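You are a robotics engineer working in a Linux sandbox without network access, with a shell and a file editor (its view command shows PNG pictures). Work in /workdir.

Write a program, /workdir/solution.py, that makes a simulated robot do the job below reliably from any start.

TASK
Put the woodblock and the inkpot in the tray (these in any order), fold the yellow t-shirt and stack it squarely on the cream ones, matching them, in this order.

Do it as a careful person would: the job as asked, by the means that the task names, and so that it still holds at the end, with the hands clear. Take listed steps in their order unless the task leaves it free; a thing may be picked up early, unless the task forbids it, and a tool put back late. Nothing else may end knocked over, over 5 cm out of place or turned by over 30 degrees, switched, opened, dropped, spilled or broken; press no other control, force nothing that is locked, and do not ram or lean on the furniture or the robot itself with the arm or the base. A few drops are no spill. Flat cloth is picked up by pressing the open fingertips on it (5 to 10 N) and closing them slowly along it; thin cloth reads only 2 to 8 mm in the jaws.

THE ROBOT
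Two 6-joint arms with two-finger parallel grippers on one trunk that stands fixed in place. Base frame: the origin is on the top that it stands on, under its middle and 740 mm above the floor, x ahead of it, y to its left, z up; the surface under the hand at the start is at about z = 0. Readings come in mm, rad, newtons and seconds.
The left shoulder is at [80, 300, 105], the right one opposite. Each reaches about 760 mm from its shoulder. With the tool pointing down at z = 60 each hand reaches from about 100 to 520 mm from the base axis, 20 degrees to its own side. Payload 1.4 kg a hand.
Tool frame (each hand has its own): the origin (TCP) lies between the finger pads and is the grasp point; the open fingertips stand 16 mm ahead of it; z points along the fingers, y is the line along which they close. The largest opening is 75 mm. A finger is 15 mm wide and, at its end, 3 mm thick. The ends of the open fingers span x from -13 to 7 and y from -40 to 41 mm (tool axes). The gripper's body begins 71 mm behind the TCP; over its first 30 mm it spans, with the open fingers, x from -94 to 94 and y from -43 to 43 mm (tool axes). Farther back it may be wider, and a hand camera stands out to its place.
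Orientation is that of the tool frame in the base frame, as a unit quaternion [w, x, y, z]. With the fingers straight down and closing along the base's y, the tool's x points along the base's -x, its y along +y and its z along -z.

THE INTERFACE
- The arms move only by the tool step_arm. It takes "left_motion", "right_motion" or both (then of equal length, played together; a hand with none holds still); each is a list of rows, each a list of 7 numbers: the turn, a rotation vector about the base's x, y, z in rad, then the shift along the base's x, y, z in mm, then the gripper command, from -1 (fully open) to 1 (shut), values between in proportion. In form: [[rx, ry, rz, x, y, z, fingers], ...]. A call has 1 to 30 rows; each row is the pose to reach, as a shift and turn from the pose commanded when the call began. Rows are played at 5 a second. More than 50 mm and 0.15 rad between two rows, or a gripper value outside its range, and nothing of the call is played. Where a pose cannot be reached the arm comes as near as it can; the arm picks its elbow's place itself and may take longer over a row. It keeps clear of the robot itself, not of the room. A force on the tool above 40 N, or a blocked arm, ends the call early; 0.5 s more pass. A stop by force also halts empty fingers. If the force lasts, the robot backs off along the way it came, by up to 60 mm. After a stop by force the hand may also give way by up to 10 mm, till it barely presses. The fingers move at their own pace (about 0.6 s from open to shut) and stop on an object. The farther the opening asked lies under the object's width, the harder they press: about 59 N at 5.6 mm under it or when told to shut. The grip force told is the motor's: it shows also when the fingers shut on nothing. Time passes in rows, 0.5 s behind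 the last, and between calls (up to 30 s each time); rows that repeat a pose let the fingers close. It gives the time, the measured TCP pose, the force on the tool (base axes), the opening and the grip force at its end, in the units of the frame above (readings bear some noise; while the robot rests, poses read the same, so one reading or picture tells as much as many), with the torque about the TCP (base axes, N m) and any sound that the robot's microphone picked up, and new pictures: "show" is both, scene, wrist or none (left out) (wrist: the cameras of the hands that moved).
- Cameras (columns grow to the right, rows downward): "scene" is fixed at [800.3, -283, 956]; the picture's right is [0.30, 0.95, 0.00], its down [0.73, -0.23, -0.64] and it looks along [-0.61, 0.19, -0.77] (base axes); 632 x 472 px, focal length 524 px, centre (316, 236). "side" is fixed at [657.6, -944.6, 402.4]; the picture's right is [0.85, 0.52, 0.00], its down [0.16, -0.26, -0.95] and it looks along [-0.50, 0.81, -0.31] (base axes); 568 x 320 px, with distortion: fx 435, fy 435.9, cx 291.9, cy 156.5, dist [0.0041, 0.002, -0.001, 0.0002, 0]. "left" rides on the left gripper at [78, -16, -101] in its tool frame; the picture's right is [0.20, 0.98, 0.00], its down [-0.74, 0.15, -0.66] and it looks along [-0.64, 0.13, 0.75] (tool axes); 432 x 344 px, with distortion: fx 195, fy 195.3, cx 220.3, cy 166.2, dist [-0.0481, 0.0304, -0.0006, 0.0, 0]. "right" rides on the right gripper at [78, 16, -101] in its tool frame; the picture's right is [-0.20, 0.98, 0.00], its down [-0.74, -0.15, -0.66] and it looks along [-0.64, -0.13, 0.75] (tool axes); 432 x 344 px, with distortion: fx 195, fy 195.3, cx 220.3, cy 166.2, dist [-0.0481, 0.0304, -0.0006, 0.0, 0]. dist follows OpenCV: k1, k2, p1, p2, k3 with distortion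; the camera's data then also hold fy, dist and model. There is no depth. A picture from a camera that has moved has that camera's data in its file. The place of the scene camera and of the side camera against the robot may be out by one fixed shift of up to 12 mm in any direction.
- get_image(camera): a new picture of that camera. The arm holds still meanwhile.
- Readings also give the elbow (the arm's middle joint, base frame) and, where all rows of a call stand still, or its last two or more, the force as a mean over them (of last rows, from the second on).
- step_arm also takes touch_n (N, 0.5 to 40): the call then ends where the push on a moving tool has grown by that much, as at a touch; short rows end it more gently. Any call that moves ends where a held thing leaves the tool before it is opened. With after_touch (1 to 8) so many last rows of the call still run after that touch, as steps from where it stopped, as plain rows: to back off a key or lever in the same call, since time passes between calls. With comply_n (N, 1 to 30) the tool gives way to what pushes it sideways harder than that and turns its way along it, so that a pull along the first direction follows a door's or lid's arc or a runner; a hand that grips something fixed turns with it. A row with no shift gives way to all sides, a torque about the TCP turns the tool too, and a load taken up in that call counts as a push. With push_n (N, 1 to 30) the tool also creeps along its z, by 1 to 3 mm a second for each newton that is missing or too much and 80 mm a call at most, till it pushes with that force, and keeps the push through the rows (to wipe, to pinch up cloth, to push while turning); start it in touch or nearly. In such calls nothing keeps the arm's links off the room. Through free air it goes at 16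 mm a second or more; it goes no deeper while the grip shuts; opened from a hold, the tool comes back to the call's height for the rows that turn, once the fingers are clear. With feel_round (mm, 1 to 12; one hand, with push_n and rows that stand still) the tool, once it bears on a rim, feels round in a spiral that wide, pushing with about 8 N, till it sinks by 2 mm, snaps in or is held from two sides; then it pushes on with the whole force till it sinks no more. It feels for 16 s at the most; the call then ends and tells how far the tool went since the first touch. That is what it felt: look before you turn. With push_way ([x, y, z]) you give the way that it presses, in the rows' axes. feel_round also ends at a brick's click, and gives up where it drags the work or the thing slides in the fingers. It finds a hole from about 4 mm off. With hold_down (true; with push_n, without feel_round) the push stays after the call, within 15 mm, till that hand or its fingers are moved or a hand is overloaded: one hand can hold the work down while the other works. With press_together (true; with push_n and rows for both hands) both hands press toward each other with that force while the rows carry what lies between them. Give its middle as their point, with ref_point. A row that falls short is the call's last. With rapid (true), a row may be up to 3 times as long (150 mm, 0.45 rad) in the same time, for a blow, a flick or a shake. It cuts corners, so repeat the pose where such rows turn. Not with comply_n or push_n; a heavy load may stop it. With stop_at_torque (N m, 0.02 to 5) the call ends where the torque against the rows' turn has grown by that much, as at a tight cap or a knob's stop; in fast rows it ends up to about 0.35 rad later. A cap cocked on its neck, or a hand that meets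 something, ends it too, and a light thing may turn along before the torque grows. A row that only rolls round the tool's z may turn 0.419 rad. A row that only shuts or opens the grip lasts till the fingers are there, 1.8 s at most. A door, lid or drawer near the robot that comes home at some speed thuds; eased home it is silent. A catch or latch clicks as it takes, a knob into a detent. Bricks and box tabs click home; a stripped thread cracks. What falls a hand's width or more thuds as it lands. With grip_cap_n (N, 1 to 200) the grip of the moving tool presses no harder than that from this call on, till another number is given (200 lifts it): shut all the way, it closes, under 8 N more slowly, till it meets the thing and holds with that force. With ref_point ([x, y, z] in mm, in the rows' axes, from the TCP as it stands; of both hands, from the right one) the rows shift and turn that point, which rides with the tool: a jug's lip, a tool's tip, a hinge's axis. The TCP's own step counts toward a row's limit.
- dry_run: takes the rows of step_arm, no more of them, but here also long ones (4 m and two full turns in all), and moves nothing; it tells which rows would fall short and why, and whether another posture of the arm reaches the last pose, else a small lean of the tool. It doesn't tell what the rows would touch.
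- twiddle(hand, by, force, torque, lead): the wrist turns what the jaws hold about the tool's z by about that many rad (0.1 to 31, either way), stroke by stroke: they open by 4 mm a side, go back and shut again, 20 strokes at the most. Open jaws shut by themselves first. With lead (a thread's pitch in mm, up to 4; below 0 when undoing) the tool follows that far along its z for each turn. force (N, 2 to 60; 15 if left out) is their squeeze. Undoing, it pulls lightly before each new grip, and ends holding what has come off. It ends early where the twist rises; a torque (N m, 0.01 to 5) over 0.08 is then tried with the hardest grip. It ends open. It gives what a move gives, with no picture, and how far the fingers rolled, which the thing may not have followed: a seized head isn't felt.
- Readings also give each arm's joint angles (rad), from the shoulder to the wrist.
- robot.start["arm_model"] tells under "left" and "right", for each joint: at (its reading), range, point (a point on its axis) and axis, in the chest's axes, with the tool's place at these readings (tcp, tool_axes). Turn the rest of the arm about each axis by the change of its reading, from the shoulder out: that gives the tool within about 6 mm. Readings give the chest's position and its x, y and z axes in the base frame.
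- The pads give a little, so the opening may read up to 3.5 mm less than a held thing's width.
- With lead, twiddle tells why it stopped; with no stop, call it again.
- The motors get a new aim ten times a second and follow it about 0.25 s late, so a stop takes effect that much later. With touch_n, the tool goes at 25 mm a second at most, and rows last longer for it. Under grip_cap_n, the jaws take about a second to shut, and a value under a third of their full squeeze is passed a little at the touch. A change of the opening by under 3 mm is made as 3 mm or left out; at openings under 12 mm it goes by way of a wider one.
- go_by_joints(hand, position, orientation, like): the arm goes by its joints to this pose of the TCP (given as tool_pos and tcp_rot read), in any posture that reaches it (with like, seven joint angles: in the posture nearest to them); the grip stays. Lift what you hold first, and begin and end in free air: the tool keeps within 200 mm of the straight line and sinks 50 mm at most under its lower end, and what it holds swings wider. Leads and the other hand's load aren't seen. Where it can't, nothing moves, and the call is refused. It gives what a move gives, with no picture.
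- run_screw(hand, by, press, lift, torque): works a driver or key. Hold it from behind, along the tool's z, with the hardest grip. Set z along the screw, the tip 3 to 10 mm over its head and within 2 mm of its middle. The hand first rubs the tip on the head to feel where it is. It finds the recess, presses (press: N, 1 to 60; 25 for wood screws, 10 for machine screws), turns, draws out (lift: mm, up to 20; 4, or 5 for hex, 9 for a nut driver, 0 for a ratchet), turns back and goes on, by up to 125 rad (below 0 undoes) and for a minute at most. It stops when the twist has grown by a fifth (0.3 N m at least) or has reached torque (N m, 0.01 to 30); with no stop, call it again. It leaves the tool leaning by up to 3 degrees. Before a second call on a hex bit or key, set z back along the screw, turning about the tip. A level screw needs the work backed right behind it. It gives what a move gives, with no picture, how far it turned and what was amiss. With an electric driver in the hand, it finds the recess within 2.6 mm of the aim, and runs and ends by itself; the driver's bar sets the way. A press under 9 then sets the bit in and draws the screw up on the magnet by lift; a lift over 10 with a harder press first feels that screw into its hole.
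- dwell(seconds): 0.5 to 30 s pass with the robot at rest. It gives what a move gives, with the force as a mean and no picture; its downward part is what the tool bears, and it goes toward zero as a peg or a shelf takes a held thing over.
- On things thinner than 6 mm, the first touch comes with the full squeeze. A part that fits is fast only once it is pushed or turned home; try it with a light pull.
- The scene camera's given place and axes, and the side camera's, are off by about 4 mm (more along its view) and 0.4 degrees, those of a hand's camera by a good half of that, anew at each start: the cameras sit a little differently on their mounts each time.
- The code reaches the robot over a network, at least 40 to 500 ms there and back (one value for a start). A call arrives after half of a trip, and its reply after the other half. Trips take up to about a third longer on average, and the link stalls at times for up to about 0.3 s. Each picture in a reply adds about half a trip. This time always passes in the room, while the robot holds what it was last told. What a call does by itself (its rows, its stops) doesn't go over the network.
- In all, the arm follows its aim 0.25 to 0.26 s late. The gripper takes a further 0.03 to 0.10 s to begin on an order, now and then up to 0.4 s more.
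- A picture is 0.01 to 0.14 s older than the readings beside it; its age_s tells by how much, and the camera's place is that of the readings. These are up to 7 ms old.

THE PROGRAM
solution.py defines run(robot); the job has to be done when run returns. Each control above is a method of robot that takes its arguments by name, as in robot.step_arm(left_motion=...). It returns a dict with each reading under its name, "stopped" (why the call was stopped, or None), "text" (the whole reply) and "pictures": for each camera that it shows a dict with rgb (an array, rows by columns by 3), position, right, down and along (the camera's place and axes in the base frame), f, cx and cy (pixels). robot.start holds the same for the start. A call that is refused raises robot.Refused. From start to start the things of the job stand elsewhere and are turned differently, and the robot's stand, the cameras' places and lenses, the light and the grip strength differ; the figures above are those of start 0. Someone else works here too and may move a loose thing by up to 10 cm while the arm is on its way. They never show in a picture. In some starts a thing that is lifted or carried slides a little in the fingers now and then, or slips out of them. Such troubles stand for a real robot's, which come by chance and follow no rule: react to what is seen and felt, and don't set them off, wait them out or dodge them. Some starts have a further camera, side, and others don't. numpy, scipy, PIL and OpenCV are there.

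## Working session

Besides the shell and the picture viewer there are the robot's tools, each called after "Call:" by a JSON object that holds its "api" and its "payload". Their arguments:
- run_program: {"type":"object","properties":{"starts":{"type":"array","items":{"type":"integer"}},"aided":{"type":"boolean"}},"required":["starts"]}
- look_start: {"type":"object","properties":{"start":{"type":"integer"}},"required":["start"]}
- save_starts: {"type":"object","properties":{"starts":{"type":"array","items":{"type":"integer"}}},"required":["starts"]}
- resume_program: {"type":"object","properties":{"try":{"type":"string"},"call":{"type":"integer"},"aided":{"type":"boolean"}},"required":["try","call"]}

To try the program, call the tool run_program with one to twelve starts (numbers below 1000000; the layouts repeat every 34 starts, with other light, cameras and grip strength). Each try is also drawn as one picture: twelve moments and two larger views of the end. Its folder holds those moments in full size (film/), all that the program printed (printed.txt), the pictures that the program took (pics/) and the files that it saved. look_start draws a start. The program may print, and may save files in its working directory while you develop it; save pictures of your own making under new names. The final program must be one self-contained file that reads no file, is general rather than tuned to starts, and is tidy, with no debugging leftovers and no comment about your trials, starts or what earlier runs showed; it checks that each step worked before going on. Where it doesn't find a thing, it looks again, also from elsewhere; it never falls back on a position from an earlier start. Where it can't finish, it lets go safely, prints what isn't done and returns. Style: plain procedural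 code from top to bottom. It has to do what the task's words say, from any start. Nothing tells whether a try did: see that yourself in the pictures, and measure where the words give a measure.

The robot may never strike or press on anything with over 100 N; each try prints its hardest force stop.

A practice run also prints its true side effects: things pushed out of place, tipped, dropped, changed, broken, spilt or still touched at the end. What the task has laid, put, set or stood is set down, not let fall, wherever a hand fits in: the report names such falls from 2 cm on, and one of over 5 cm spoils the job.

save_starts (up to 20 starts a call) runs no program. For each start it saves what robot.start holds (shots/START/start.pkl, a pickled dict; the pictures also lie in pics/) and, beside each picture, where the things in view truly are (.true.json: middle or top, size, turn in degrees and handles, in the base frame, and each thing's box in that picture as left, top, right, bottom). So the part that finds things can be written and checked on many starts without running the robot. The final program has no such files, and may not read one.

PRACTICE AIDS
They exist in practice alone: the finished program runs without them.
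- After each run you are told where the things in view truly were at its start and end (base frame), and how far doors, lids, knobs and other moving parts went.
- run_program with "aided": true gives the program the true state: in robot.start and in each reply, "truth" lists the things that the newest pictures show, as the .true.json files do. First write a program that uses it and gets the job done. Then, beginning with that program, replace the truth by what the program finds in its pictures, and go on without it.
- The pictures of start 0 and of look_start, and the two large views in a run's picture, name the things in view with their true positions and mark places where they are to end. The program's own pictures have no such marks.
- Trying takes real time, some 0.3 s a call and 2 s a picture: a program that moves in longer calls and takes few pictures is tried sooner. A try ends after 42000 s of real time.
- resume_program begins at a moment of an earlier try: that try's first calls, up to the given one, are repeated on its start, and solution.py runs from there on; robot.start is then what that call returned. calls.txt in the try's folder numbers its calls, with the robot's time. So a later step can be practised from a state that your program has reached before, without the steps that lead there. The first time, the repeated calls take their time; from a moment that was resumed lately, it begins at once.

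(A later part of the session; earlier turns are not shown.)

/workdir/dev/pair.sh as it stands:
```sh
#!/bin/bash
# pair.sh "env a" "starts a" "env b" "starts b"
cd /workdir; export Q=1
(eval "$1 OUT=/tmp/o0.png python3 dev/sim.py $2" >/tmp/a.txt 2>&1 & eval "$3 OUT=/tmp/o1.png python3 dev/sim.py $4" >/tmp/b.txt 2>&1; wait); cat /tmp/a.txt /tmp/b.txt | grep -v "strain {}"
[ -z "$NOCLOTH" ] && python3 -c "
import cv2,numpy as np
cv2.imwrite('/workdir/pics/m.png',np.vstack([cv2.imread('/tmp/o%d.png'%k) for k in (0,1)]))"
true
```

```bash
cd /workdir; cat src/a_arms.py src/c_hands.py
```

```text
"""Puts the inkpot and the woodblock in the tray, then folds the yellow t-shirt onto the cream ones.

The heap is dragged out by a sleeve until its shoulders show. Hung from these, the shirt is laid on the pile in half;
hung again from one side, it is laid down with both sides tucked under, so that its collar shows on top.

Lengths are in mm and angles in degrees, in the base frame. A frame is (x, y, heading).
"""
from itertools import product

import cv2
import numpy as np
from scipy.spatial.transform import Rotation

HANDS = ("left", "right")
OTHER = {"left": "right", "right": "left"}
BASE = {"left": np.array([60.0, 300.0, 0.0]), "right": np.array([60.0, -300.0, 0.0])}
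DOWN = np.diag([-1.0, 1.0, -1.0])
TIP = 16.0
# The arm's links, the bend that is built into its elbow (rad), and the ranges of its joints (rad).
UPPER_ARM, FOREARM, WRIST, KNEE = 264.0, 252.3, 74.1, 0.24
WRIST_TO_TIP = np.array([44.0, 0.0, 166.3 + TIP])
LIMITS = np.array([[-2.58, 2.58], [-1.536, 2.059], [0.035, 3.054],
                   [-1.536, 1.536], [-1.536, 1.536], [-2.059, 2.059]])
# Balls that cover a hand (tool axes, from the fingertips) and their radii; the arm's balls follow.
HAND_BALLS = np.array([[-3, 0, -18], [-24, 0, -56], [-20, -30, -98], [-20, 30, -98], [-68, -30, -98],
                       [-68, 30, -98], [-44, 0, -145], [-44, 0, -185], [80, 0, -120], [25, 0, -137]], float)
RADII = np.array([18, 34, 30, 30, 30, 30, 36, 42, 22, 16, 56, 44, 36, 36, 58, 66, 36, 36, 46], float)
LEANS, SWAYS = np.arange(-45.0, 106.0, 5.0), np.arange(-75.0, 76.0, 5.0)

# The newest readings and pictures, and what is known of the cameras and the tray.
now = {}


class Trouble(Exception):
    """A step has failed in a way that trying again has not mended."""


# ---------------------------------------------------------------- geometry

def wrap(angle):
    """The same angle between -180 and 180."""
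    return (angle + 180.0) % 360.0 - 180.0


def unit(heading):
    """The unit vector along a heading."""
    return np.array([np.cos(np.radians(heading)), np.sin(np.radians(heading))])


def heading_of(vector):
    """The heading of a vector, seen from above."""
    return np.degrees(np.arctan2(vector[1], vector[0]))


def placed(frame, along, across):
    """The point so far along a frame's axis and so far to its left."""
    return np.asarray(frame[:2]) + along * unit(frame[2]) + across * unit(frame[2] + 90)


def in_frame(frame, points):
    """How far along a frame's axis and how far to its left points lie."""
    return (np.asarray(points)[..., :2] - frame[:2]) @ np.array([unit(frame[2]), unit(frame[2] + 90)]).T


def at_height(points, z):
    """Points on the table, raised to z."""
    points = np.asarray(points, float)
    return np.concatenate([points, np.broadcast_to(z, points.shape[:-1])[..., None]], -1)


def radial(hand, point):
    """The heading from an arm's base to a point."""
    return heading_of(np.asarray(point[:2]) - BASE[hand][:2])


def attitude(yaw, lean, sway):
    """Tool axes. The fingers close along yaw + 90, lean toward yaw and sway toward yaw + 90."""
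    lean, sway = np.broadcast_arrays(np.radians(lean), np.radians(sway))
    tilt = Rotation.from_rotvec(np.stack([sway, -lean, 0 * lean], -1).reshape(-1, 3)).as_matrix()
    turn = Rotation.from_rotvec([0, 0, np.radians(yaw)]).as_matrix()
    return (turn @ tilt @ DOWN).reshape(lean.shape + (3, 3))


# ---------------------------------------------------------------- the arms

def tool_axes(hand):
    """The tool's axes as columns."""
    return Rotation.from_quat(np.roll(now[hand + "_tcp_rot"], -1)).as_matrix()


def tip_of(hand):
    """The point between the fingertips."""
    return np.array(now[hand + "_tool_pos"]) + TIP * tool_axes(hand)[:, 2]


def attitude_of(hand):
    """Yaw, lean and sway of a hand as it stands."""
    axes = tool_axes(hand)
    pivot = np.cross([0, 0, -1], axes[:, 2])
    tilt = pivot * np.arccos(np.clip(-axes[2, 2], -1, 1)) / max(np.linalg.norm(pivot), 1e-9)
    yaw = heading_of(-Rotation.from_rotvec(-tilt).apply(axes[:, 0]))
    yaw = radial(hand, tip_of(hand)) + wrap(yaw - radial(hand, tip_of(hand)))
    return yaw, -np.degrees(tilt[:2] @ unit(yaw + 90)), np.degrees(tilt[:2] @ unit(yaw))


def arm_shape(hand, tip, axes):
    """For fingertips at tip with any number of attitudes: the strain of each, and the arm's balls."""
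    wrist = tip - axes @ WRIST_TO_TIP - BASE[hand]
    slew, radius = np.arctan2(wrist[..., 1], wrist[..., 0]), np.hypot(wrist[..., 0], wrist[..., 1])
    c, s = np.cos(slew)[..., None], np.sin(slew)[..., None]
    ahead, aside = c * axes[..., 0, :] + s * axes[..., 1, :], c * axes[..., 1, :] - s * axes[..., 0, :]
    pitch = np.arctan2(ahead[..., 2], axes[..., 2, 2])
    pitch = pitch + 2 * np.pi * (pitch < -1)
    r = radius - 20 - WRIST * np.sin(pitch)
    z = wrist[..., 2] - 105 - WRIST * np.cos(pitch)
    span = np.hypot(r, z)
    bend = np.arccos(np.clip((span ** 2 - UPPER_ARM ** 2 - FOREARM ** 2) / (2 * UPPER_ARM * FOREARM), -1, 1))
    lift = np.arctan2(r, z) - np.arctan2(FOREARM * np.sin(bend), UPPER_ARM + FOREARM * np.cos(bend))
    joints = np.stack([slew, lift, bend + KNEE, pitch - lift - bend - KNEE,
                       np.arcsin(np.clip(-aside[..., 2], -1, 1)), np.arctan2(aside[..., 0], aside[..., 1])], -1)
    margin = np.minimum(joints - LIMITS[:, 0], LIMITS[:, 1] - joints).min(-1)

    elbow = UPPER_ARM * np.stack([np.sin(lift), np.cos(lift)], -1)
    knee = elbow - 55 * np.stack([np.cos(lift + bend + KNEE), -np.sin(lift + bend + KNEE)], -1)
    end = np.stack([r, z], -1)
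    motor = end + np.stack([np.sin(pitch), np.cos(pitch)], -1) @ [[WRIST, 64], [-64, WRIST]]
    links = np.stack([motor, end, (2 * end + knee) / 3, (end + 2 * knee) / 3, knee,
                      elbow, elbow * 0.68, elbow * 0.36, elbow * 0], -2) + [20, 105]
    links = np.stack([c * links[..., 0], s * links[..., 0], links[..., 1]], -1) + BASE[hand]
    balls = np.concatenate([tip + np.einsum("...ij,kj->...ki", axes, HAND_BALLS), links], -2)

    own = gap(balls[..., :10, :], RADII[:10], balls[..., -3:, :], RADII[-3:])
    pole = (np.hypot(balls[..., 0], balls[..., 1]) - RADII).min(-1) - 45
    floor = (balls[..., 2:, 2] - RADII[2:]).min(-1) - 45
    strain = (barrier(margin, 0.16, 0.03) + barrier(UPPER_ARM + FOREARM - span, 32, 6) + barrier(own, 45, 20)
              + barrier(pole, 20, 0) + barrier(floor, 15, -25) + barrier(radius, 100, 30))
    return strain, balls


def barrier(value, easy, hard):
    """A cost that is 0 from easy on, 1 at hard, and grows steeply beyond."""
    excess = np.maximum((easy - value) / (easy - hard), 0)
    return excess ** 2 + 10 * np.maximum(excess - 1, 0)


def gap(balls, radii, others, other_radii):
    """The least distance between two sets of balls."""
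    square = ((balls ** 2).sum(-1)[..., None] + (others ** 2).sum(-1)[..., None, :]
              - 2 * balls @ np.swapaxes(others, -1, -2))
    return (np.sqrt(np.maximum(square, 0)) - radii[:, None] - other_radii).min((-1, -2))


def crowding(balls, others, room=0):
    """The cost of two arms being near each other."""
    return barrier(gap(balls, RADII, others, RADII) - room, 45, 12)


def balls_of(hand):
    """The balls of an arm as it stands."""
    return arm_shape(hand, tip_of(hand), tool_axes(hand))[1]


def grip_options(hand, point, yaws, wish=0):
    """Level attitudes at a point for these (yaw, cost), the easiest first: (cost, yaw, lean, balls)."""
    leans = np.arange(-30.0, 46.0, 5.0)
    options = []
    for yaw, cost in yaws:
        costs = cost + ((leans - wish) / 50) ** 2 + ((yaw - radial(hand, point)) / 150) ** 2
        for rise in (35, 0):
            strain, balls = arm_shape(hand, np.add(point, [0, 0, rise]), attitude(yaw, leans, 0))
            costs = costs + strain
        options += zip(costs, [yaw] * len(leans), leans, balls)
    return sorted(options, key=lambda option: option[0])[:80]


def yaws_for(hand, point, closing, slack):
    """The yaws that close the fingers along this heading, or within slack of it, each with its cost."""
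    return [(radial(hand, point) + wrap(closing - 90 + half_turn + off - radial(hand, point)), (off / 25) ** 2)
            for half_turn in (0, 180) for off in np.arange(-slack, slack + 1, 5)]


def best_grips(options):
    """Of each hand's options, those that are easiest together: their cost, the yaws and the leans."""
    lists = list(options.values())
    total = np.array([option[0] for option in lists[0]])
    if len(lists) == 2:
        first, second = (np.array([option[3] for option in each]) for each in lists)
        total = total[:, None] + [option[0] for option in lists[1]] + crowding(first[:, None], second)
    picks = {hand: options[hand][k] for hand, k in zip(options, np.unravel_index(total.argmin(), total.shape))}
    return total.min(), {hand: picks[hand][1] for hand in picks}, {hand: picks[hand][2] for hand in picks}


def easiest_leans(costs, first):
    """The smooth sequence of (lean, sway) from first on that has the least sum of the rows' costs."""
    total = costs[0] + ((LEANS[:, None] - first[0]) ** 2 + (SWAYS - first[1]) ** 2) / 150
    total[(abs(LEANS[:, None] - first[0]) > 18) | (abs(SWAYS - first[1]) > 18)] += 1e4
    steps = np.arange(-3, 4)
    effort = (steps[:, None] ** 2 + steps ** 2).ravel() / 12
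    choices = []
    for cost in costs[1:]:
        near = np.lib.stride_tricks.sliding_window_view(np.pad(total, 3, constant_values=1e9), (7, 7))
        near = near.reshape(total.shape + (49,)) + effort
        choices.append(near.argmin(-1))
        total = near.min(-1) + cost
    cells = [np.unravel_index(total.argmin(), total.shape)]
    for choice in reversed(choices):
        i, j = cells[-1]
        cells.append((i + choice[i, j] // 7 - 3, j + choice[i, j] % 7 - 3))
    return cells[::-1]


def sample_ways(ways, speed):
    """Rows (x, y, z, yaw, opening) through the waypoints, equally many for each hand."""
    rows = {hand: [np.array([*tip_of(hand), attitude_of(hand)[0], now["opening"][hand]])] for hand in ways}
    for k in range(max(len(way) for way in ways.values())):
        goals = {}
        for hand, way in ways.items():
            goals[hand] = rows[hand][-1].copy()
            given = way[min(k, len(way) - 1)]
            goals[hand][:len(given)] = given
        count = max(max(np.linalg.norm(goals[hand][:3] - rows[hand][-1][:3]) / (speed / 5),
                        abs(goals[hand][3] - rows[hand][-1][3]) / 15, 1) for hand in ways)
        for hand in ways:
            rows[hand] += list(np.linspace(rows[hand][-1], goals[hand], int(np.ceil(count - 0.2)) + 1)[1:])
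    return {hand: np.array(rows[hand][1:]) for hand in ways}


def plan(ways, speed, leans, room):
    """Rows (tip, axes, opening) for each hand, leant so as to reach and to keep clear of the other arm."""
    rows = sample_ways(ways, speed)
    spare = max([np.ceil(max(abs(attitude_of(hand)[1] - lean), abs(attitude_of(hand)[2])) / 15) - len(rows[hand])
                 for hand, lean in leans.items()] + [0])
    axes, costs, balls, chosen = {}, {}, {}, {}
    for hand in ways:
        rows[hand] = np.vstack([rows[hand][:1]] * int(spare) + [rows[hand]])
        wish = ((LEANS[:, None] - leans.get(hand, 0)) ** 2 + SWAYS ** 2) / 90 ** 2
        axes[hand] = np.array([attitude(row[3], LEANS[:, None], SWAYS) for row in rows[hand]])
        strains, balls[hand] = zip(*[arm_shape(hand, row[:3], each) for row, each in zip(rows[hand], axes[hand])])
        costs[hand] = np.array(strains) + wish
        if len(ways) == 2 and not any(now["opening"].values()):
            # Fingers that tilt along the line between the hands twist the cloth that they carry.
            line = unit(heading_of(rows["left"][-1] - rows["right"][-1]))
            costs[hand] += (axes[hand][..., :2, 2] @ line / 0.7) ** 2
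        if hand in leans:
            costs[hand][-1] += 1e3 * (wish > 1e-6)
    count = len(rows[hand])
    taken = {hand: [balls_of(hand)] * count for hand in HANDS if hand not in ways}
    for hand in list(ways) * len(ways):
        crowd = [crowding(mine, others, room) for mine, others in zip(balls[hand], taken.get(OTHER[hand], []))]
        total = costs[hand] + (np.array(crowd) if crowd else 0)
        chosen[hand] = easiest_leans(total, attitude_of(hand)[1:])
        taken[hand] = [each[cell] for each, cell in zip(balls[hand], chosen[hand])]
        now.setdefault("strain", {})[hand] = [round(float(each[cell]), 1) for each, cell in zip(total, chosen[hand])]  # dev
    return {hand: [(row[:3], each[cell], row[4]) for row, each, cell in zip(rows[hand], axes[hand], chosen[hand])]
            for hand in ways}


def play(rows, **options):
    """Runs rows (tip, axes, opening) as shifts from where the hands stand."""
    count = len(next(iter(rows.values())))
    for first in range(0, count, 30):
        call = dict(options)
        if first + 30 < count:
            call.pop("show", None)
        for hand in rows:
            start, facing = np.array(now[hand + "_tool_pos"]), tool_axes(hand)
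            motion = [[*Rotation.from_matrix(axes @ facing.T).as_rotvec(), *(tip - TIP * axes[:, 2] - start),
                       np.clip(1 - opening / 37.5, -1, 1)] for tip, axes, opening in rows[hand][first:first + 30]]
            call[hand + "_motion"] = np.array(motion).tolist()
            now["opening"][hand] = rows[hand][first:first + 30][-1][2]
        if "push_n" not in call:
            call["rapid"] = True
        now.update({"pictures": {}} | now["robot"].step_arm(**call))
        if now["stopped"] or "out of reach" in now["text"]:
            return


def soften(rows):
    """The rows, with more put in wherever a turn between two of them would be too long for the arm."""
    last = {hand: (tip_of(hand), tool_axes(hand)) for hand in rows}
    result = {hand: [] for hand in rows}
    for step in zip(*rows.values()):
        turns = {hand: Rotation.from_matrix(row[1] @ last[hand][1].T).as_rotvec() for hand, row in zip(rows, step)}
        parts = 1 + int(max(np.linalg.norm(turn) for turn in turns.values()) / 0.44)
        for hand, (tip, axes, opening) in zip(rows, step):
            for share in np.arange(1, parts + 1) / parts:
                result[hand].append((last[hand][0] + share * (tip - last[hand][0]),
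                                     Rotation.from_rotvec(share * turns[hand]).as_matrix() @ last[hand][1], opening))
            last[hand] = (tip, axes)
    return result


def move(ways, speed=350, leans=None, wait=0, **options):
    """Takes the fingertips through waypoints (x, y, z[, yaw[, opening]]), and rests there for wait rows.

    A hand in leans ends level with that lean.
    """
    for room in (0, 20, 40):
        rows = soften(plan(ways, speed, leans or {}, room))
        play({hand: rows[hand] + rows[hand][-1:] * wait for hand in rows}, **options)
        if "meet the other arm" not in now["text"]:
            return
        # Empty hands part and begin again; with something held, the arms tilt apart and then finish the move.
        if all(now["opening"].values()):
            play({hand: [(tip_of(hand) + [0, 60 * outward, 25], tool_axes(hand), now["opening"][hand])]
                  for hand, outward in zip(HANDS, (1, -1))})
        else:
            ways = {hand: [tip_of(hand)] * 2 + way[-1:] for hand, way in ways.items()}


# ---------------------------------------------------------------- moves of the hands

TRAVEL, HOVER = 140.0, 36.0


def here(hand):
    """Where a hand stands, as a waypoint."""
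    return np.array([*tip_of(hand), attitude_of(hand)[0]])


def holds(hand):
    """Whether a hand is shut on something."""
    return now["opening"][hand] == 0 and now[hand + "_grip_width"] > 0.5


def swing(hand, goal, yaw, opening):
    """Waypoints up to the height of travel and round the arm's base to goal."""
    start = here(hand)
    start[2] = max(start[2], TRAVEL)
    polar = [(np.linalg.norm(point[:2] - BASE[hand][:2]), radial(hand, point), point[2], roll - radial(hand, point))
             for point, roll in ((start, start[3]), (np.asarray(goal), yaw))]
    return [start] + [(*(BASE[hand][:2] + r * unit(heading)), z, heading + roll, opening)
                      for r, heading, z, roll in np.linspace(*polar, 4)[1:]]


def hidden(balls, points):
    """Which of the points an arm hides from the scene camera."""
    rays = points - now["scene"]["position"]
    rays /= np.linalg.norm(rays, axis=1, keepdims=True)
    centres = balls - now["scene"]["position"]
    return ((centres ** 2).sum(1) - (rays @ centres.T) ** 2 < (RADII + 15) ** 2).any(1)


def parking(hand, points):
    """Waypoints to the nearest place where an arm hides least of these points."""
    options = []
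    for heading in range(-105, 61, 15) if hand == "right" else range(-30, 61, 15):
        for radius in (220, 380) if heading <= 30 else (220,):
            tip = np.array([*(BASE[hand][:2] + radius * unit(heading)), 170])
            strain, balls = arm_shape(hand, tip, attitude(heading, 10, 0))
            cost = hidden(balls, points).mean() + np.linalg.norm(tip - tip_of(hand)) / 8000
            options.append((cost + strain / 10 + (abs(tip[1]) < 140), heading, *tip))
    _, heading, *tip = min(options)
    return swing(hand, tip, heading, now["opening"][hand])


def clear_view(frame, length, width, z):
    """The scene camera's picture of a rectangle, taken with the arms out of the way; of two if one will not do."""
    points = at_height([placed(frame, a * length, b * width) for a in np.linspace(-0.5, 0.5, 9)
                        for b in np.linspace(-0.5, 0.5, 9)], z)
    pictures = []
    while len(pictures) < 2 and len(points) > 4:
        move({hand: parking(hand, points) for hand in HANDS}, 600, show="scene")
        pictures.append(look("scene"))
        points = points[hidden(balls_of("left"), points) | hidden(balls_of("right"), points)]
    first, last = pictures[0], pictures[-1]
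    return first | {key: np.where(first["free"], first[key], last[key]) for key in ("warm", "golden", "bright", "free")}


def views(frame, length, width, z):
    """Pictures of a rectangle, as many as it takes: the scene camera's, then a hand's from several places."""
    yield clear_view(frame, length, width, z)
    hand = "left" if frame[1] > -100 else "right"
    radius = np.clip(np.linalg.norm(frame[:2] - BASE[hand][:2]) - 90, 210, 380)
    for heading in radial(hand, frame) + np.array([0, -20, 20]):
        spot = (*(BASE[hand][:2] + radius * unit(heading)), 230)
        move(giving_way({hand: swing(hand, spot, heading, 75)}), 500, wait=1, show="wrist")
        yield look(hand)


def locate(name, frame, length, width, misses=()):
    """The frame of a rigid thing that is expected in or near a rectangle."""
    for camera in views(frame, length, width, 20):
        found = find(name, camera, misses=misses)
        if found is not None:
            return found
    raise Trouble(f"the {name} is nowhere to be seen")


def let_go(hands, opening, **options):
    """Opens the fingers and draws them back and up; a tilted hand rises so that its lower finger does not dig in."""
    rows = {}
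    for hand in hands:
        tip, axes, width = tip_of(hand), tool_axes(hand), now[hand + "_grip_width"]
        lift = (opening - width) / 2 * abs(axes[2, 1])
        rows[hand] = [(tip - back * axes[:, 2] + [0, 0, rise + lift], axes, width + share * (opening - width))
                      for back, rise, share in ((0, 0, 0.6), (0, 0, 1), (12, 3, 1), (25, 20, 1))]
    play(rows, **options)


def giving_way(ways):
    """The ways, and one for the other hand: if it holds cloth, it stays and may tilt; else it steps aside if near."""
    for hand, outward in zip(HANDS, (1, -1)):
        if hand not in ways and holds(hand):
            return ways | {hand: [tip_of(hand)]}
        if hand not in ways:
            edge = max(outward * point[1] for point in ways[OTHER[hand]]) + 260
            if outward * tip_of(hand)[1] < edge:
                return ways | {hand: swing(hand, (290, outward * max(edge + 30, 300), 170), 0, now["opening"][hand])}
    return ways


def hover(points, yaws, z, opening, **wishes):
    """Brings open hands just over their points, each with the easiest of its yaws; returns their leans."""
    _, yaws, leans = best_grips({hand: grip_options(hand, (*points[hand], z), yaws[hand], wishes.get(hand, 0))
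                                 for hand in points})
    ways = {hand: swing(hand, (*point, 110 + z / 2), yaws[hand], opening) + [(*point, z + HOVER, yaws[hand], opening)]
            for hand, point in points.items()}
    move(giving_way(ways), 500, leans, wait=1, show="wrist")
    return leans


def pinch(points, z, leans, opening, widths, force, nudges):
    """Presses the open fingertips on the cloth and shuts them.

    A hand that holds less or more than widths tries again, shifted by the first or the second of its nudges.
    """
    for tries_left in (2, 1, 0):
        aims = {}
        for hand, point in points.items():
            # A leaning hand slides forward as it presses.
            aim = point - leans[hand] / 4 * unit(here(hand)[3])
            aims[hand] = [(*aim, max(tip_of(hand)[2], z + 25), here(hand)[3], opening), (*aim, z + 7)]
        move(giving_way(aims), 100, {hand: leans[hand] for hand in points})
        play({hand: [(tip_of(hand), tool_axes(hand), share * opening) for share in (1, 1, 1, 0.6, 0.25, 0)]
              for hand in points}, push_n=force, push_way=[0, 0, -1])
        if now["stopped"]:
            play({hand: [(tip_of(hand), tool_axes(hand), 0)] for hand in points})
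        held = {hand: now[hand + "_grip_width"] for hand in points}
        now.setdefault("notes", []).append(("held", held))  # dev
        points = {hand: point + nudges[hand][int(held[hand] > widths[1])] for hand, point in points.items()
                  if held[hand] < 1.1 or tries_left and not widths[0] <= held[hand] <= widths[1]}
        if not points:
            return
        let_go(points, opening)
        force = 10
    raise Trouble("the fingers do not get hold of the shirt")


def carry(ways, speed, **options):
    """Moves hands that hold the shirt, and makes sure that they still do."""
    move(ways, speed, **options)
    if not all(holds(hand) or now["opening"][hand] > 0 for hand in ways):
        raise Trouble("the shirt has slipped out of the fingers")


def upright(hand, waypoint):
    """The lean with which a hand can end level at a waypoint; none where that would strain the arm."""
    cost, _, leans = best_grips({hand: grip_options(hand, waypoint[:3], [(waypoint[3], 0)])})
    return leans if cost < 1.5 else {}


def reach(frame, hand, along, radius):
    """How far to the left of a frame's axis, so far along it, a hand is at this radius from its arm's base."""
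    base = in_frame(frame, BASE[hand])
    return base[1] + np.sqrt(max(radius ** 2 - (along - base[0]) ** 2, 0))
```

```bash
cd /workdir; cat src/b_eyes.py src/d_things.py src/f_run.py
```

```text
# ---------------------------------------------------------------- seeing

# Maps show the table from above, on this grid.
CELL = 2.0
CORNER = np.array([0.0, -840.0])
GRID = np.stack(np.meshgrid(np.arange(0, 680, CELL), np.arange(-840, 760, CELL), indexing="ij"), -1)
SQUARE = np.array([[-0.5, -0.5], [0.5, -0.5], [0.5, 0.5], [-0.5, 0.5]])
PILE_TOP, PILE_LENGTH, PILE_WIDTH, BOARD_WIDTH, TRAY_FLOOR = 48.0, 229.0, 189.0, 220.0, 10.0
PILE_OUTLINE = np.array([[-98, -55], [-86, -89], [103, -80], [108, 0], [103, 80], [-86, 89], [-98, 55]], float)
# Each rigid thing's outline in its own frame, and the heights of its foot and its top.
SHAPES = {"tray": (SQUARE * [85, 180], 6.0, 28.0),
          "pile": (PILE_OUTLINE, PILE_TOP, PILE_TOP),
          "pile's corner": (PILE_OUTLINE, 10.0, PILE_TOP),
          "inkpot": (21 * unit(np.arange(0, 360, 20)).T, 0.0, 40.0),
          "woodblock": (SQUARE * [48, 36], 0.0, 20.0)}
# The shirt's upper edge: how far it lies below the neck's points, at these distances from its middle.
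EDGE_ACROSS, EDGE_BELOW = [0, 25, 40, 54, 67, 100, 140], [13, 12, 8, 0, 10, 29, 45]


def project(camera, points):
    """Pixels of points, and their depths."""
    rays = np.asarray(points, float) - camera["position"]
    depth = rays @ camera["along"]
    x, y = (rays @ camera[axis] / np.maximum(depth, 1.0) for axis in ("right", "down"))
    x, y = np.clip(x, -3, 3), np.clip(y, -3, 3)
    if camera.get("dist") is not None:
        k1, k2, p1, p2, k3 = camera["dist"]
        r = np.minimum(x * x + y * y, 3.0)
        scale = 1 + r * (k1 + r * (k2 + r * k3))
        x, y = (x * scale + 2 * p1 * x * y + p2 * (r + 2 * x * x), y * scale + p1 * (r + 2 * y * y) + 2 * p2 * x * y)
    pixels = np.stack([camera["f"] * x + camera["cx"], camera.get("fy", camera["f"]) * y + camera["cy"]], -1)
    return pixels, depth


def from_above(camera, image, z, grid=GRID):
    """An image of the camera's, drawn onto a level grid at height z; 0 where the camera does not look."""
    pixels, depth = project(camera, at_height(grid, z))
    pixels = np.where(depth[..., None] > 1, pixels, -9).astype(np.float32)
    return cv2.remap(image.astype(np.float32), pixels[..., 0], pixels[..., 1], cv2.INTER_LINEAR)


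def read_map(image, points):
    """The values of a map at points on the table."""
    cells = ((np.asarray(points) - CORNER) / CELL).astype(np.float32)
    flat = cells.reshape(-1, 2)
    flat = np.pad(flat, ((0, -len(flat) % 256), (0, 0))).reshape(-1, 256, 2)
    values = cv2.remap(image.astype(np.float32), flat[..., 1], flat[..., 0], cv2.INTER_LINEAR)
    return values.ravel()[:cells.size // 2].reshape(cells.shape[:-1])


def pixels_in(camera, points):
    """The pixels that the hull of these points covers."""
    hull = cv2.convexHull(project(camera, points)[0].astype(np.int32))
    return cv2.fillConvexPoly(np.zeros(camera["rgb"].shape[:2], np.uint8), hull, 1)


def shadow_of(camera, balls, margin):
    """The pixels that these balls of an arm cover."""
    mask = np.zeros(camera["rgb"].shape[:2], np.uint8)
    pixels, depths = project(camera, balls)
    for pixel, depth, radius in zip(pixels, depths, RADII):
        if depth > radius:
            cv2.circle(mask, tuple(pixel.astype(int)), int(camera["f"] * (radius + margin) / depth), 1, -1)
    return mask > 0


def own_fingers(camera, hand):
    """The pixels of a hand's camera that show the hand itself."""
    half = now[hand + "_grip_width"] / 2
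    parts = [[(x, side * (half + y), z) for x, y, z in
              ((6, -1, 1), (6, 5, 1), (-13, -1, 1), (-13, 5, 1), (-80, -1, -80), (-80, 27, -80),
               (-2, -1, -80), (-2, 27, -75), (-2, 25, -62))] for side in (-1, 1)]
    parts.append([(x, y, z) for x in (-4, -90) for y in (-58, 58) for z in (-84, -150)])
    mask = np.max([pixels_in(camera, tip_of(hand) + np.array(part) @ tool_axes(hand).T) for part in parts], 0)
    return cv2.dilate(mask, np.ones((7, 7), np.uint8)) > 0


def hues(camera):
    """A picture's colours as logarithms: red over green, green over blue, and green."""
    red, green, blue = np.moveaxis(np.log(cv2.GaussianBlur(camera["rgb"].astype(np.float32), (0, 0), 0.7) + 4), 2, 0)
    return np.stack([red - green, green - blue, green], -1)


def table_hues(camera):
    """The colour of the bare table in this camera, against which all other colours are judged."""
    samples = from_above(camera, hues(camera), 0.0, GRID[50:235:3, 210:720:3]).reshape(-1, 3)
    return np.median(samples[(abs(samples[:, :2] - [-0.03, 0.12]).max(1) < 0.2) & (samples[:, 2] > 4.3)], 0)


def look(name):
    """The newest picture of a camera, with its colours, its field (middle, radius) and what the arms leave free."""
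    pictures = now["pictures"] if name in now["pictures"] else now["robot"].get_image(camera=name)["pictures"]
    camera = dict(pictures[name])
    camera["position"] = camera["position"] + now["scene shift"] * (name == "scene")
    camera["field"] = (tip_of(name), 330) if name in HANDS else (BASE["left"] + [270, -100, 0], 560)
    camera["warm"], camera["golden"], camera["bright"] = np.moveaxis(hues(camera) - now["table"][name], 2, 0)
    covered = [own_fingers(camera, hand) if hand == name else shadow_of(camera, balls_of(hand), 12) for hand in HANDS]
    camera["free"] = ~(covered[0] | covered[1])
    return camera


def likeness(camera, name):
    """+1 where a picture has this thing's colour, -1 where it has another, 0 where something is in the way."""
    warm, golden, bright = camera["warm"], camera["golden"], camera["bright"]
    margins = {"tray": (-golden - 0.24, -warm - 0.05),
               "pile": ((bright - 0.25) / 2, 0.11 - golden),
               "pile's corner": (2 * (warm - 0.04), 0.16 - golden, golden + 0.16),
               "inkpot": (golden / 2 - warm - 0.12, golden + 0.06, -warm - 0.06),
               "woodblock": ((warm + golden - 0.18) / 2, warm + 0.08, golden - warm + 0.09),
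               "shirt": (golden - 0.37, golden - 1.3 * warm - 0.14)}[name]
    score = np.clip(np.min(margins, 0) / 0.06, -1, 1)
    if name == "woodblock":
        # The board's edge and the pile's side have much the same colour as the block.
        edge = [(*placed(now["tray"], along, across), z)
                for along in (-56, 316) for across, z in ((85, 6), (116, 6), (90, 45))]
        score = np.where(pixels_in(camera, edge), np.minimum(score, 0), score)
    cover = {"tray": "inkpot", "pile": "shirt"}.get(name)
    clear = camera["free"] & (likeness(camera, cover) <= 0) if cover else camera["free"]
    return np.where(clear, score, np.maximum(score, 0) * (name != "pile"))


def fit_shape(camera, score, name, guess, lift):
    """The frame near guess in which a thing's silhouette best covers its colour, and the goodness of that fit."""
    outline, foot, top = SHAPES[name]
    size = np.linalg.norm(outline, axis=1).max()
    cell = size / 70
    steps = np.arange(-130, 131) * cell
    seen = from_above(camera, score, top + lift, guess[:2] + np.stack(np.meshgrid(steps, steps, indexing="ij"), -1))
    eye = np.asarray(camera["position"])
    shrink = (eye[2] - top - lift) / (eye[2] - foot - lift)

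    def masks(frame):
        """The thing's top, and its top with its sides."""
        corners = np.array([placed(frame, *corner) for corner in outline])
        for points in (corners, np.vstack([corners, eye[:2] + shrink * (corners - eye[:2])])):
            cells = np.round(16 * ((points - guess[:2])[:, ::-1] / cell + 130)).astype(np.int32)
            yield cv2.fillConvexPoly(np.zeros(seen.shape, np.uint8), cv2.convexHull(cells), 1, shift=4)

    on_top, on_sides = np.minimum(seen, 0) * 0.7, np.maximum(seen, 0.3 * seen)

    def cover(frame):
        """Its top must have its colour; its sides, which may lie in shade, count for less."""
        return sum(cv2.mean(values, mask)[0] * cv2.countNonZero(mask)
                   for values, mask in zip((on_top, on_sides), masks(frame)))

    turns = {"woodblock": range(0, 180, 30), "tray": (-20, 0, 20), "pile": (-20, 0, 20)}.get(name, [0])
    frames = [np.add(guess, [0, 0, turn]) for turn in turns]
    may_turn = name not in ("inkpot", "pile's corner")
    moves = np.vstack([np.zeros(3), np.eye(3), -np.eye(3)]) * [1, 1, 70 / size * may_turn]
    for step in np.repeat([8, 4, 2, 1], 5) * cell:
        frames = [max(frame + step * moves, key=cover) for frame in frames]
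        frames = sorted(frames, key=cover)[-1 if step < 5 * cell else 0:]
    face, whole = masks(frames[-1])
    ring = cv2.dilate(whole, np.ones((41, 41))) - cv2.dilate(whole, np.ones((11, 11)))
    return frames[-1], cv2.mean(np.maximum(seen, 0), face)[0] - 2 * cv2.mean(np.maximum(seen, 0), ring)[0]


def find(name, camera, field=None, lift=0.0, misses=()):
    """The frame of a rigid thing that this picture shows within a field, or None; misses were tried in vain."""
    outline, _, top = SHAPES[name]
    near, within = field or camera["field"]
    score = likeness(camera, name)
    seen = np.maximum(from_above(camera, score, top + lift), 0)
    width = np.ptp(outline, axis=0).mean() / CELL
    response = cv2.blur(seen, (int(width),) * 2) - cv2.blur(seen, (int(2.5 * width),) * 2)
    response[np.linalg.norm(GRID - near[:2], axis=-1) > within] = 0
    fits = [(None, 0.35 if name == "tray" else 0.55)]
    for _ in range(3):
        peak = np.unravel_index(response.argmax(), response.shape)
        if response[peak] > 0.2:
            frame, goodness = fit_shape(camera, score, name, np.append(GRID[peak], 0), lift)
            fits.append((frame, goodness - 0.2 * sum(np.linalg.norm(frame[:2] - miss[:2]) < 40 for miss in misses)))
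        response[np.linalg.norm(GRID - GRID[peak], axis=-1) < 1.2 * width * CELL] = 0
    now.setdefault("fits", []).append((name, [round(fit[1], 2) for fit in fits[1:]]))  # dev
    return max(fits, key=lambda fit: fit[1])[0]


def pile_beside(hand, pile):
    """The pile's frame as told by its corner next to a hand's fingertips, where the hand's tilt matters least."""
    camera = look(hand)
    circle = at_height(tip_of(hand)[:2] + 70 * unit(np.arange(0, 360, 10)).T, PILE_TOP)
    near = pixels_in(camera, circle) * camera["free"]
    return fit_shape(camera, likeness(camera, "pile's corner") * near, "pile's corner", pile, 0)[0]


def shirt_map(camera, z):
    """The yellow shirt from above: +1 on it (its print too), -1 beside it, 0 where that is not seen."""
    steep = np.linalg.norm(GRID - camera["position"][:2], axis=-1) < 2.2 * (camera["position"][2] - z)
    seen = from_above(camera, likeness(camera, "shirt"), z) * steep
    yellow = cv2.morphologyEx((seen > 0.1).astype(np.uint8), cv2.MORPH_OPEN, np.ones((3, 3)))
    # The shirt is the largest yellow patch, with those that only a finger or an arm parts from it.
    covered = from_above(camera, ~camera["free"], z) * cv2.dilate(yellow, np.ones((31, 31))) > 0
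    labels = cv2.connectedComponents(cv2.dilate(yellow | covered, np.ones((3, 3))))[1] * yellow
    patch = yellow * (labels == np.bincount(labels.ravel(), yellow.ravel()).argmax()) * (yellow.sum() > 150)
    cv2.drawContours(patch, cv2.findContours(patch, cv2.RETR_EXTERNAL, cv2.CHAIN_APPROX_NONE)[0], -1, 1, -1)
    core, near = cv2.erode(patch, np.ones((3, 3))) > 0, cv2.dilate(patch, np.ones((5, 5))) > 0
    return np.where(core, 1, np.where(near, seen, -abs(seen))).astype(np.float32)


def distance_to_edge(shirt):
    """Signed distance to the shirt's edge, positive outside."""
    inside = (shirt > 0).astype(np.uint8)
    outward, inward = (np.minimum(cv2.distanceTransform(mask, cv2.DIST_L2, 5), 99) for mask in (1 - inside, inside))
    return CELL * (outward - inward + inside - 0.5)


def find_collar(shirt, guess, doubt, span, buried):
    """The misfit and the frame of the shirt's upper edge (between the neck's points, down the body) near a guess.

    span is the stretch of that edge to look at; buried is the misfit of a piece that has more cloth beyond it.
    """
    across = np.linspace(*span, 45)
    line = np.stack([np.interp(abs(across), EDGE_ACROSS, EDGE_BELOW), across], -1)
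    weights = np.interp(abs(across), [70, 132], [1, 0.5])
    # The back of the neck may lie lower than it does on a flat shirt.
    leeway = np.interp(abs(across), [20, 50], [0.3, 1])
    distance = distance_to_edge(shirt)

    def misfit(frames):
        """The mean distance from the line in each of these frames to the edge that is seen."""
        along = unit(frames[:, 2]).T[:, None]
        points = frames[:, None, :2] + line[:, :1] * along + line[:, 1:] * along[..., ::-1] * [-1, 1]
        beyond, outside = read_map(shirt, points - 9 * along), read_map(distance, points)
        errors = np.where(abs(beyond) < 0.05, 3, np.minimum(np.maximum(-outside, outside * leeway), 9))
        return np.where(beyond > 0.5, buried, errors) @ weights / weights.sum()

    steps = np.stack(np.meshgrid(*[np.linspace(-1, 1, 25)] * 3), -1).reshape(-1, 3)
    frames = guess + steps * doubt
    for spread in (0.12, 0.02):
        costs = misfit(frames) + 0.6 * (((frames - guess) / doubt) ** 2).sum(1)
        frames = frames[costs.argmin()] + steps[::7] * spread * doubt
    return misfit(frames).min(), frames[misfit(frames).argmin()]


def edge_along(shirt, start, heading, length):
    """How far from start, going along heading, the shirt is first seen; nan where its edge is hidden."""
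    steps = np.arange(0.0, length)
    values = read_map(shirt, start + steps[:, None] * unit(heading))
    first = np.argmax(values > 0.1)
    return steps[first] - 0.5 if first > 4 and values[first - 4] < -0.3 else np.nan


def end_of(shirt, heading, radius, near=None):
    """The middle of the cloth within radius of the shirt's farthest point along heading, or None."""
    points = GRID[shirt > 0]
    if near is not None:
        points = points[np.linalg.norm(points - near[:2], axis=1) < 70]
    if len(points) < 100:
        return None
    tip = points[np.argsort(points @ unit(heading))[-6:]].mean(0)
    return points[np.linalg.norm(points - tip, axis=1) < radius].mean(0)


def inside_edge(shirt, point, inward, inset, doubt):
    """The point so far inside the shirt's edge, on the line through a point near it; that point if no edge is seen."""
    depth = edge_along(shirt, point - (inset + doubt + 5) * unit(inward), inward, 2 * doubt + 5)
    return point if np.isnan(depth) else point + (depth - doubt - 5) * unit(inward)


# ---------------------------------------------------------------- the things that go in the tray

# How high above its foot each thing is gripped, and how far it is lifted to pass over the tray's rim.
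GRIP_HEIGHT = {"inkpot": 15.0, "woodblock": 5.0}
LIFT = {"inkpot": 54.0, "woodblock": 49.0}
# The open fingers' outline (tool axes, from their tips) about as high up as the pile's top.
FINGER_OUTLINE = np.array([[x, y, -42] for x in (7, -48) for y in (-56, 0, 56)], float)


def grip_for(name, frame, pile):
    """The easiest yaw and lean for the left hand to take a thing with, clear of the pile."""
    if name == "inkpot":
        yaws = [(radial("left", frame) + roll, 0) for roll in range(-105, 106, 15)]
    else:
        the_long_way = [(yaw, 0.6) for yaw, _ in yaws_for("left", frame, frame[2], 0)]
        yaws = yaws_for("left", frame, frame[2] + 90, 0) + the_long_way
    options = []
    for each in yaws:
        for cost, yaw, lean, _ in grip_options("left", (*frame[:2], GRIP_HEIGHT[name]), [each]):
            outline = in_frame(pile, frame[:2] + FINGER_OUTLINE @ attitude(yaw, lean, 0)[:2].T)
            room = (abs(outline) - [PILE_LENGTH / 2, PILE_WIDTH / 2]).max(1).min()
            options.append((cost + barrier(room, 15, 0), yaw, lean))
    return min(options)[1:]


def pick_up(name, frame, pile):
    """Closes in on a thing under the left hand's camera and grips it. Tells whether it holds it."""
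    yaw, lean = grip_for(name, frame, pile)
    way, height = swing("left", (*frame[:2], TRAVEL), yaw, 75), 62.0
    aside = {"right": swing("right", (280, -330, 170), 0, 75)} if tip_of("right")[1] > -280 else {}
    for _ in range(6):
        move(aside | {"left": way + [(*frame[:2], height, yaw)]}, 500, {"left": lean}, wait=1, show="wrist")
        aside = {}
        seen = find(name, look("left"), (tip_of("left"), 130))
        if seen is None:
            return False
        askew = 0 if name == "inkpot" else wrap(2 * (seen[2] - frame[2])) / 2
        steady = np.linalg.norm(seen[:2] - frame[:2]) < (25 if height > 30 else 10) and abs(askew) < 12
        if steady and height < 30:
            play({"left": [(tip_of("left"), tool_axes("left"), 0)] * 2}, grip_cap_n=40)
            return 28 < now["left_grip_width"] < 54
        frame = seen
        if steady:
            yaw += askew
            way, height = [(*frame[:2], 55, yaw)], GRIP_HEIGHT[name]
        else:
            yaw, lean = grip_for(name, frame, pile)
            way, height = [(*tip_of("left")[:2], 75), (*frame[:2], 75, yaw)], 62.0
    return False


def set_down(name, across, pile):
    """Carries what the left hand holds low over the table, and sets it in the tray so far from its middle."""
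    start, held_lean, tray = tip_of("left"), attitude_of("left")[1], now["tray"]
    corner = placed(tray, 15, max(140, in_frame(tray, placed(pile, -PILE_LENGTH / 2, PILE_WIDTH / 2))[1] + 56))
    low = start[2] + (25 if in_frame(tray, start)[1] > 130 else LIFT[name])
    way = [(*start[:2], low - 12), (*start[:2], low), (*(corner + 0.25 * (start[:2] - corner)), low)]
    for tries_left in (2, 1, 0):
        slot = placed(tray, 0, across)
        options = grip_options("left", (*slot, start[2] + 30), yaws_for("left", slot, tray[2] + 90, 10))
        _, yaw, lean, _ = min(options, key=lambda option: option[0] + ((option[2] - held_lean) / 25) ** 2)
        high = start[2] + LIFT[name] + 24 * abs(np.sin(np.radians(lean - held_lean)))
        way += [(*corner, high, yaw)] if way else []
        move({"left": way + [(*slot, high, yaw)]}, 160, {"left": lean}, wait=1, show="wrist")
        if "left the tool" in now["text"] or now["left_grip_width"] < 28:
            break
        seen = find("tray", look("left"), (tip_of("left"), 160))
        if seen is None:
            move({"left": [(*corner, high), (*start[:2], low), start]}, 160, {"left": held_lean}, wait=1)
            break
        steady, way = np.linalg.norm(seen[:2] - tray[:2]) < 35, []
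        tray = now["tray"] = seen
        if steady or not tries_left:
            slot = placed(tray, 0, across)
            move({"left": [(*slot, high), (*slot, high - LIFT[name] + TRAY_FLOOR)]}, 80, {"left": lean}, wait=1)
            break
    let_go(["left"], max(now["left_grip_width"], 36) + 13, show="wrist")


def stow(name, across, pile):
    """Puts a thing in the tray, so far from its middle. Returns how far from there it is seen to lie."""
    misses = []
    frame = find(name, now["overview"])
    for _ in range(7):
        if frame is None:
            frame = locate(name, np.array([*placed(pile, -40, 200), pile[2]]), 380, 340, misses)
        if (abs(in_frame(now["tray"], frame)) < [24, 72]).all():
            return in_frame(now["tray"], frame)[1]
        if pick_up(name, frame, pile):
            set_down(name, across, pile)
            frame = find(name, look("left"), (placed(now["tray"], 0, across), 35), TRAY_FLOOR)
        else:
            misses += [frame] if now["opening"]["left"] else []
            let_go(["left"], 75)
            frame = None
        if frame is None:
            now["tray"] = locate("tray", now["tray"], 140, 240)
    raise Trouble(f"the {name} could not be put in the tray")


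# ---------------------------------------------------------------- the board that bears the tray and the pile

# How far from the tray the loaded board balances when it is pushed.
BALANCE, BALANCE_WITH_SHIRT = 104.0, 122.0


def survey(tray):
    """Looks over the board round this frame. Returns the frames of the tray and the pile."""
    now["overview"] = clear_view((*placed(tray, 130, 60), 0), 380, 420, 30)
    seen = find("tray", now["overview"])
    tray = now["tray"] = locate("tray", tray, 200, 300) if seen is None else seen
    pile = find("pile", now["overview"], (placed(tray, 190, 0), 150))
    return tray, locate("pile", (*placed(tray, 190, 0), 0), 300, 300) if pile is None else pile


def board_under(tray, balance):
    """The board's frame, at the point where it balances."""
    return np.array([*placed(tray, balance, 0), tray[2]])


def push_board(board, goal, extra):
    """Pushes the board by its side with shut fingers, one stroke toward goal and extra beyond. Returns that stroke."""
    along, across = in_frame(board, goal)
    way, whole = np.sign(across), abs(across) + extra
    length = whole / np.ceil(whole / 125)
    forward = np.clip(along / abs(across), -0.27, 0.27) * unit(board[2]) + way * unit(board[2] + 90)
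    # The board goes only a little slantwise, so on a long way it is steered toward its goal.
    bearing = wrap(heading_of(goal[:2] - board[:2]) - 90 * way)
    heading = goal[2] + np.clip(np.clip(goal[2], bearing - 5, bearing + 5) - goal[2], -whole / 25, whole / 25)
    steer = np.clip(280 * (heading - board[2]) / length, -10, 22)
    touch = placed(board, way * steer, 0) - BOARD_WIDTH / 2 * forward
    corners = touch + np.outer([-52, 0, length, length - 28], forward)
    # The hand is tilted away from the pile, and its fingertips glide on the table.
    poses = list(product(HANDS, (0, -10, 10, 20)))
    costs = [abs(lean) / 50 + sum(arm_shape(hand, tip, attitude(board[2], lean, 15 * way))[0]
                                  for tip in at_height(corners[::2], HOVER)) for hand, lean in poses]
    hand, lean = poses[np.argmin(costs)]
    axes = attitude(board[2], lean, 15 * way)
    way_in = swing(hand, (*corners[0], 110), board[2], 0) + [(*corners[0], PILE_TOP + 15)]
    move(giving_way({hand: way_in}), 500, {hand: lean})
    play(soften({hand: [(tip, axes, 0) for tip in at_height([corners[0]] * 5, [50, 36, 24, 13, 5])]}))
    is_down = tip_of(hand)[2] < 20 and not now["stopped"]
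    if is_down:
        legs = [np.linspace(a, b, count) for a, b, count in zip(corners, corners[1:], (5, int(length / 7) + 2, 3))]
        spots = at_height(np.vstack([corners[0], *legs]), tip_of(hand)[2])
        play({hand: [(tip, tool_axes(hand), 0) for tip in spots]}, push_n=1, push_way=[0, 0, -1])
    play({hand: [(tip_of(hand) + [0, 0, rise], tool_axes(hand), rise / 2) for rise in (15, 45)]})
    now.setdefault("notes", []).append(("push", hand, lean, min(costs), length * forward))  # dev
    return length * forward * is_down


def slide_board(tray, balance, may_overshoot=False):
    """Slides the board till the tray on it stands at this frame."""
    goal, board = board_under(tray, balance), board_under(now["tray"], balance)
    extra, first = 14, in_frame(board, goal)[1]
    for _ in range(10):
        lack = in_frame(board, goal)[1]
        if abs(lack) < 20 or may_overshoot and lack * first < 0:
            return
        stroke = push_board(board, goal, extra)
        now["tray"] = locate("tray", now["tray"] + [*stroke, 0], 140, 260)
        before, board = board, board_under(now["tray"], balance)
        # The fingers fall short by about as much on each stroke.
        extra = np.clip(np.linalg.norm(stroke) - abs(in_frame(before, board)[1]), 0, 60)
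        now.setdefault("notes", []).append(("slid", in_frame(board, goal), board[2] - goal[2]))  # dev
    raise Trouble("the board does not slide to its place")


def bring_near(frames, room):
    """Slides the board, by room at most, till the right hand reaches across the pile, the first of the frames on it.

    Returns these frames as they lie then.
    """
    slant = np.clip(-10, frames[0][2] - 12, frames[0][2])
    lack = min(room, -reach(np.append(placed(frames[0], -42, 68), slant), "right", 0, 485))
    if lack < 45:
        return frames
    before = now["tray"] = locate("tray", now["tray"], 140, 240)
    slide_board(before + [*(lack * unit(slant - 90)), 0], BALANCE, may_overshoot=True)
    return [np.append(placed(now["tray"], *in_frame(before, frame)), frame[2] + now["tray"][2] - before[2])
            for frame in frames]


# ---------------------------------------------------------------- the job

def put_down():
    """Lowers whatever the hands still hold onto what lies below, and lets go."""
    ways = {}
    for hand in filter(holds, HANDS):
        along, across = in_frame(now["tray"], tip_of(hand))
        low = 15 + (abs(across) < 130) * (PILE_TOP if along > 60 else TRAY_FLOOR)
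        ways[hand] = [(*tip_of(hand)[:2], min(tip_of(hand)[2], low))]
    if ways:
        move(ways, 150)
        let_go(ways, 65)


def stack_shirt(tray, pile):
    """Folds the shirt in half and then on both sides, on the pile; a far board is moved over for that, and back."""
    room = -in_frame(tray, find_cuff())[1] - BOARD_WIDTH / 2 - 195
    try:
        bring_near([pile], room)
        pile = survey(now["tray"])[1]
        shift, offsets = sight_pile(pile)
        tray, pile, now["tray"], now["scene shift"] = tray + shift, pile + shift, now["tray"] + shift, shift
        target = np.append(placed(pile, -LENGTH / 2 - 10, -SHIFT), pile[2])
        now.setdefault("notes", []).append(("target", target, PILE_TOP, 1))  # dev
        take_shoulders(see_collar(drag_out(pile)), target)
        pile, collar = bring_near([pile, halve(target)], np.inf)
        middle = take_side(collar, halved_length(collar), offsets)
        fold_sides(middle, pile, offsets)
        pat(pile)
        wrong = flaws(pile)
    finally:
        put_down()
        slide_board(tray, BALANCE_WITH_SHIRT)
    if wrong:
        raise Trouble(f"the shirt is not neat: {', '.join(wrong)}")


def run(robot):
    """Does the job, or prints what is left of it."""
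    now.update(robot.start, robot=robot, scene=robot.start["pictures"]["scene"], opening=dict.fromkeys(HANDS, 75.0))
    now["table"] = {name: table_hues(robot.start["pictures"][name]) for name in ("scene", *HANDS)}
    now["scene shift"] = np.zeros(3)
    left_to_do = ["put the inkpot in the tray", "put the woodblock in the tray", "fold and stack the shirt"]
    try:
        tray = find("tray", look("scene"))
        pile = survey(locate("tray", np.array([250, 100, 0]), 300, 600) if tray is None else tray)[1]
        across = -40
        for name in ("inkpot", "woodblock"):
            across = np.copysign(40, -stow(name, across, pile))
            left_to_do.pop(0)
        play({"left": [(tip_of("left") + [0, 0, 10], tool_axes("left"), 60)]}, grip_cap_n=200)
        stack_shirt(*survey(now["tray"]))
    except (Trouble, robot.Refused) as trouble:
        put_down()
        print(f"Stopped: {trouble}. Not done: {'; '.join(left_to_do)}.")
```

```bash
cd /workdir; cat dev/t40.py; ls; ls runs 2>/dev/null | head; cat dev/chk.sh; cat dev/build.sh
```

```text
"""shoulder clearance, pinch distance, side grips, result. RUN:ids ..."""
import sys;sys.path.insert(0,'/workdir/dev')
from ctx import *
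g=parts('a','b','c','e');globals().update({k:v for k,v in g.items() if k[0]!='_'})
np.set_printoptions(precision=0,suppress=True,linewidth=220,legacy='1.25')
for spec in sys.argv[1:]:
  run,ids=spec.split(':');run=int(run)
  for i in map(int,ids.split(',')):
    L=util.log(run,i)
    def tips(n):
        for e in L[:n+1]: now.update(e['r'])
        return {h:tip_of(h) for h in HANDS}
    def pile(n): return pose([x for e in L[:n+1] for x in e['r'].get('truth') or [] if x['name'].startswith('folded') and x['centre'][2]>30][-1])
    d=[n for n,e in enumerate(L) if e['tag']=='drag_out.carry'];lift=min(n for n,e in enumerate(L) if e['tag']=='halve.carry');P=pile(d[0])
    cuff=tips(d[0]-1)['right'];end=tips(d[-1])['right'];t=tips(lift-1);c1=[x for e in L for x in e.get('notes',[]) if x[0]=='collar1'][-1][2]
    c2=[x[2] for e in L for x in e.get('notes',[]) if x[0]=='collar2'];sp=shoulder_point(c1,111)[0]
    f=[n for n,e in enumerate(L) if e['tag']=='fold_sides.carry'];w=[(L[n]['r']['left_grip_width'],L[n]['r']['right_grip_width']) for n in(f[0]-1,f[0])]
    E=[x for e in L for x in e.get('notes',[]) if x[0]=='end'];P2=pile(len(L)-1);y=[util.yel(e) for e in L if util.yel(e)][-1];oc=in_frame(P2,y['own_corners'])
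    print(i,i%34,'out%4d'%max(270-cuff[0],0),'end',end[:2],'dy%4d'%(sp[1]-end[1]),'clear%4d'%(-in_frame(P,sp)[1]-94.5),'rR%4d'%np.linalg.norm(t['right'][:2]-BASE['right'][:2]),'rL%4d'%np.linalg.norm(t['left'][:2]-BASE['left'][:2]),'dist%4d'%np.linalg.norm((t['left']-t['right'])[:2]),'z%3d'%t['left'][2],*c2,w,'hem',oc[:2,0],'C',oc[2],'D',oc[3],E[0][1:3] if E else '',E[0][4] if E else '')
dev
pics
runs
shots
solution.py
src
start0
truths.txt
003_start8
004_start0
004_start1
004_start10
004_start15
004_start17
004_start19
004_start22
004_start24
004_start28
#!/bin/bash
# chk.sh "starts a" "starts b": planner check without cloth
S='SET="find_collar=lambda s,g,d,h,b:(1,g);inside_edge=lambda s,p,i,n,d:p;flaws=lambda p:[];end_of=lambda s,h,r,n=None:np.array(TRUTH[\"yellow t-shirt\"][\"own_corners\"][2][:2])+[-5,12.]"'
NOCLOTH=1 dev/pair.sh "$S" "$1" "$S" "$2"
#!/bin/bash
# build.sh [extra parts]: solution.py = src + extras; without extras the '# dev' lines are left out
cd /workdir; if [ $# = 0 ]; then cat src/[a-f]_*.py | grep -v '  # dev$' > solution.py; else cat src/[a-f]_*.py "$@" > solution.py; fi; wc -l solution.py
```

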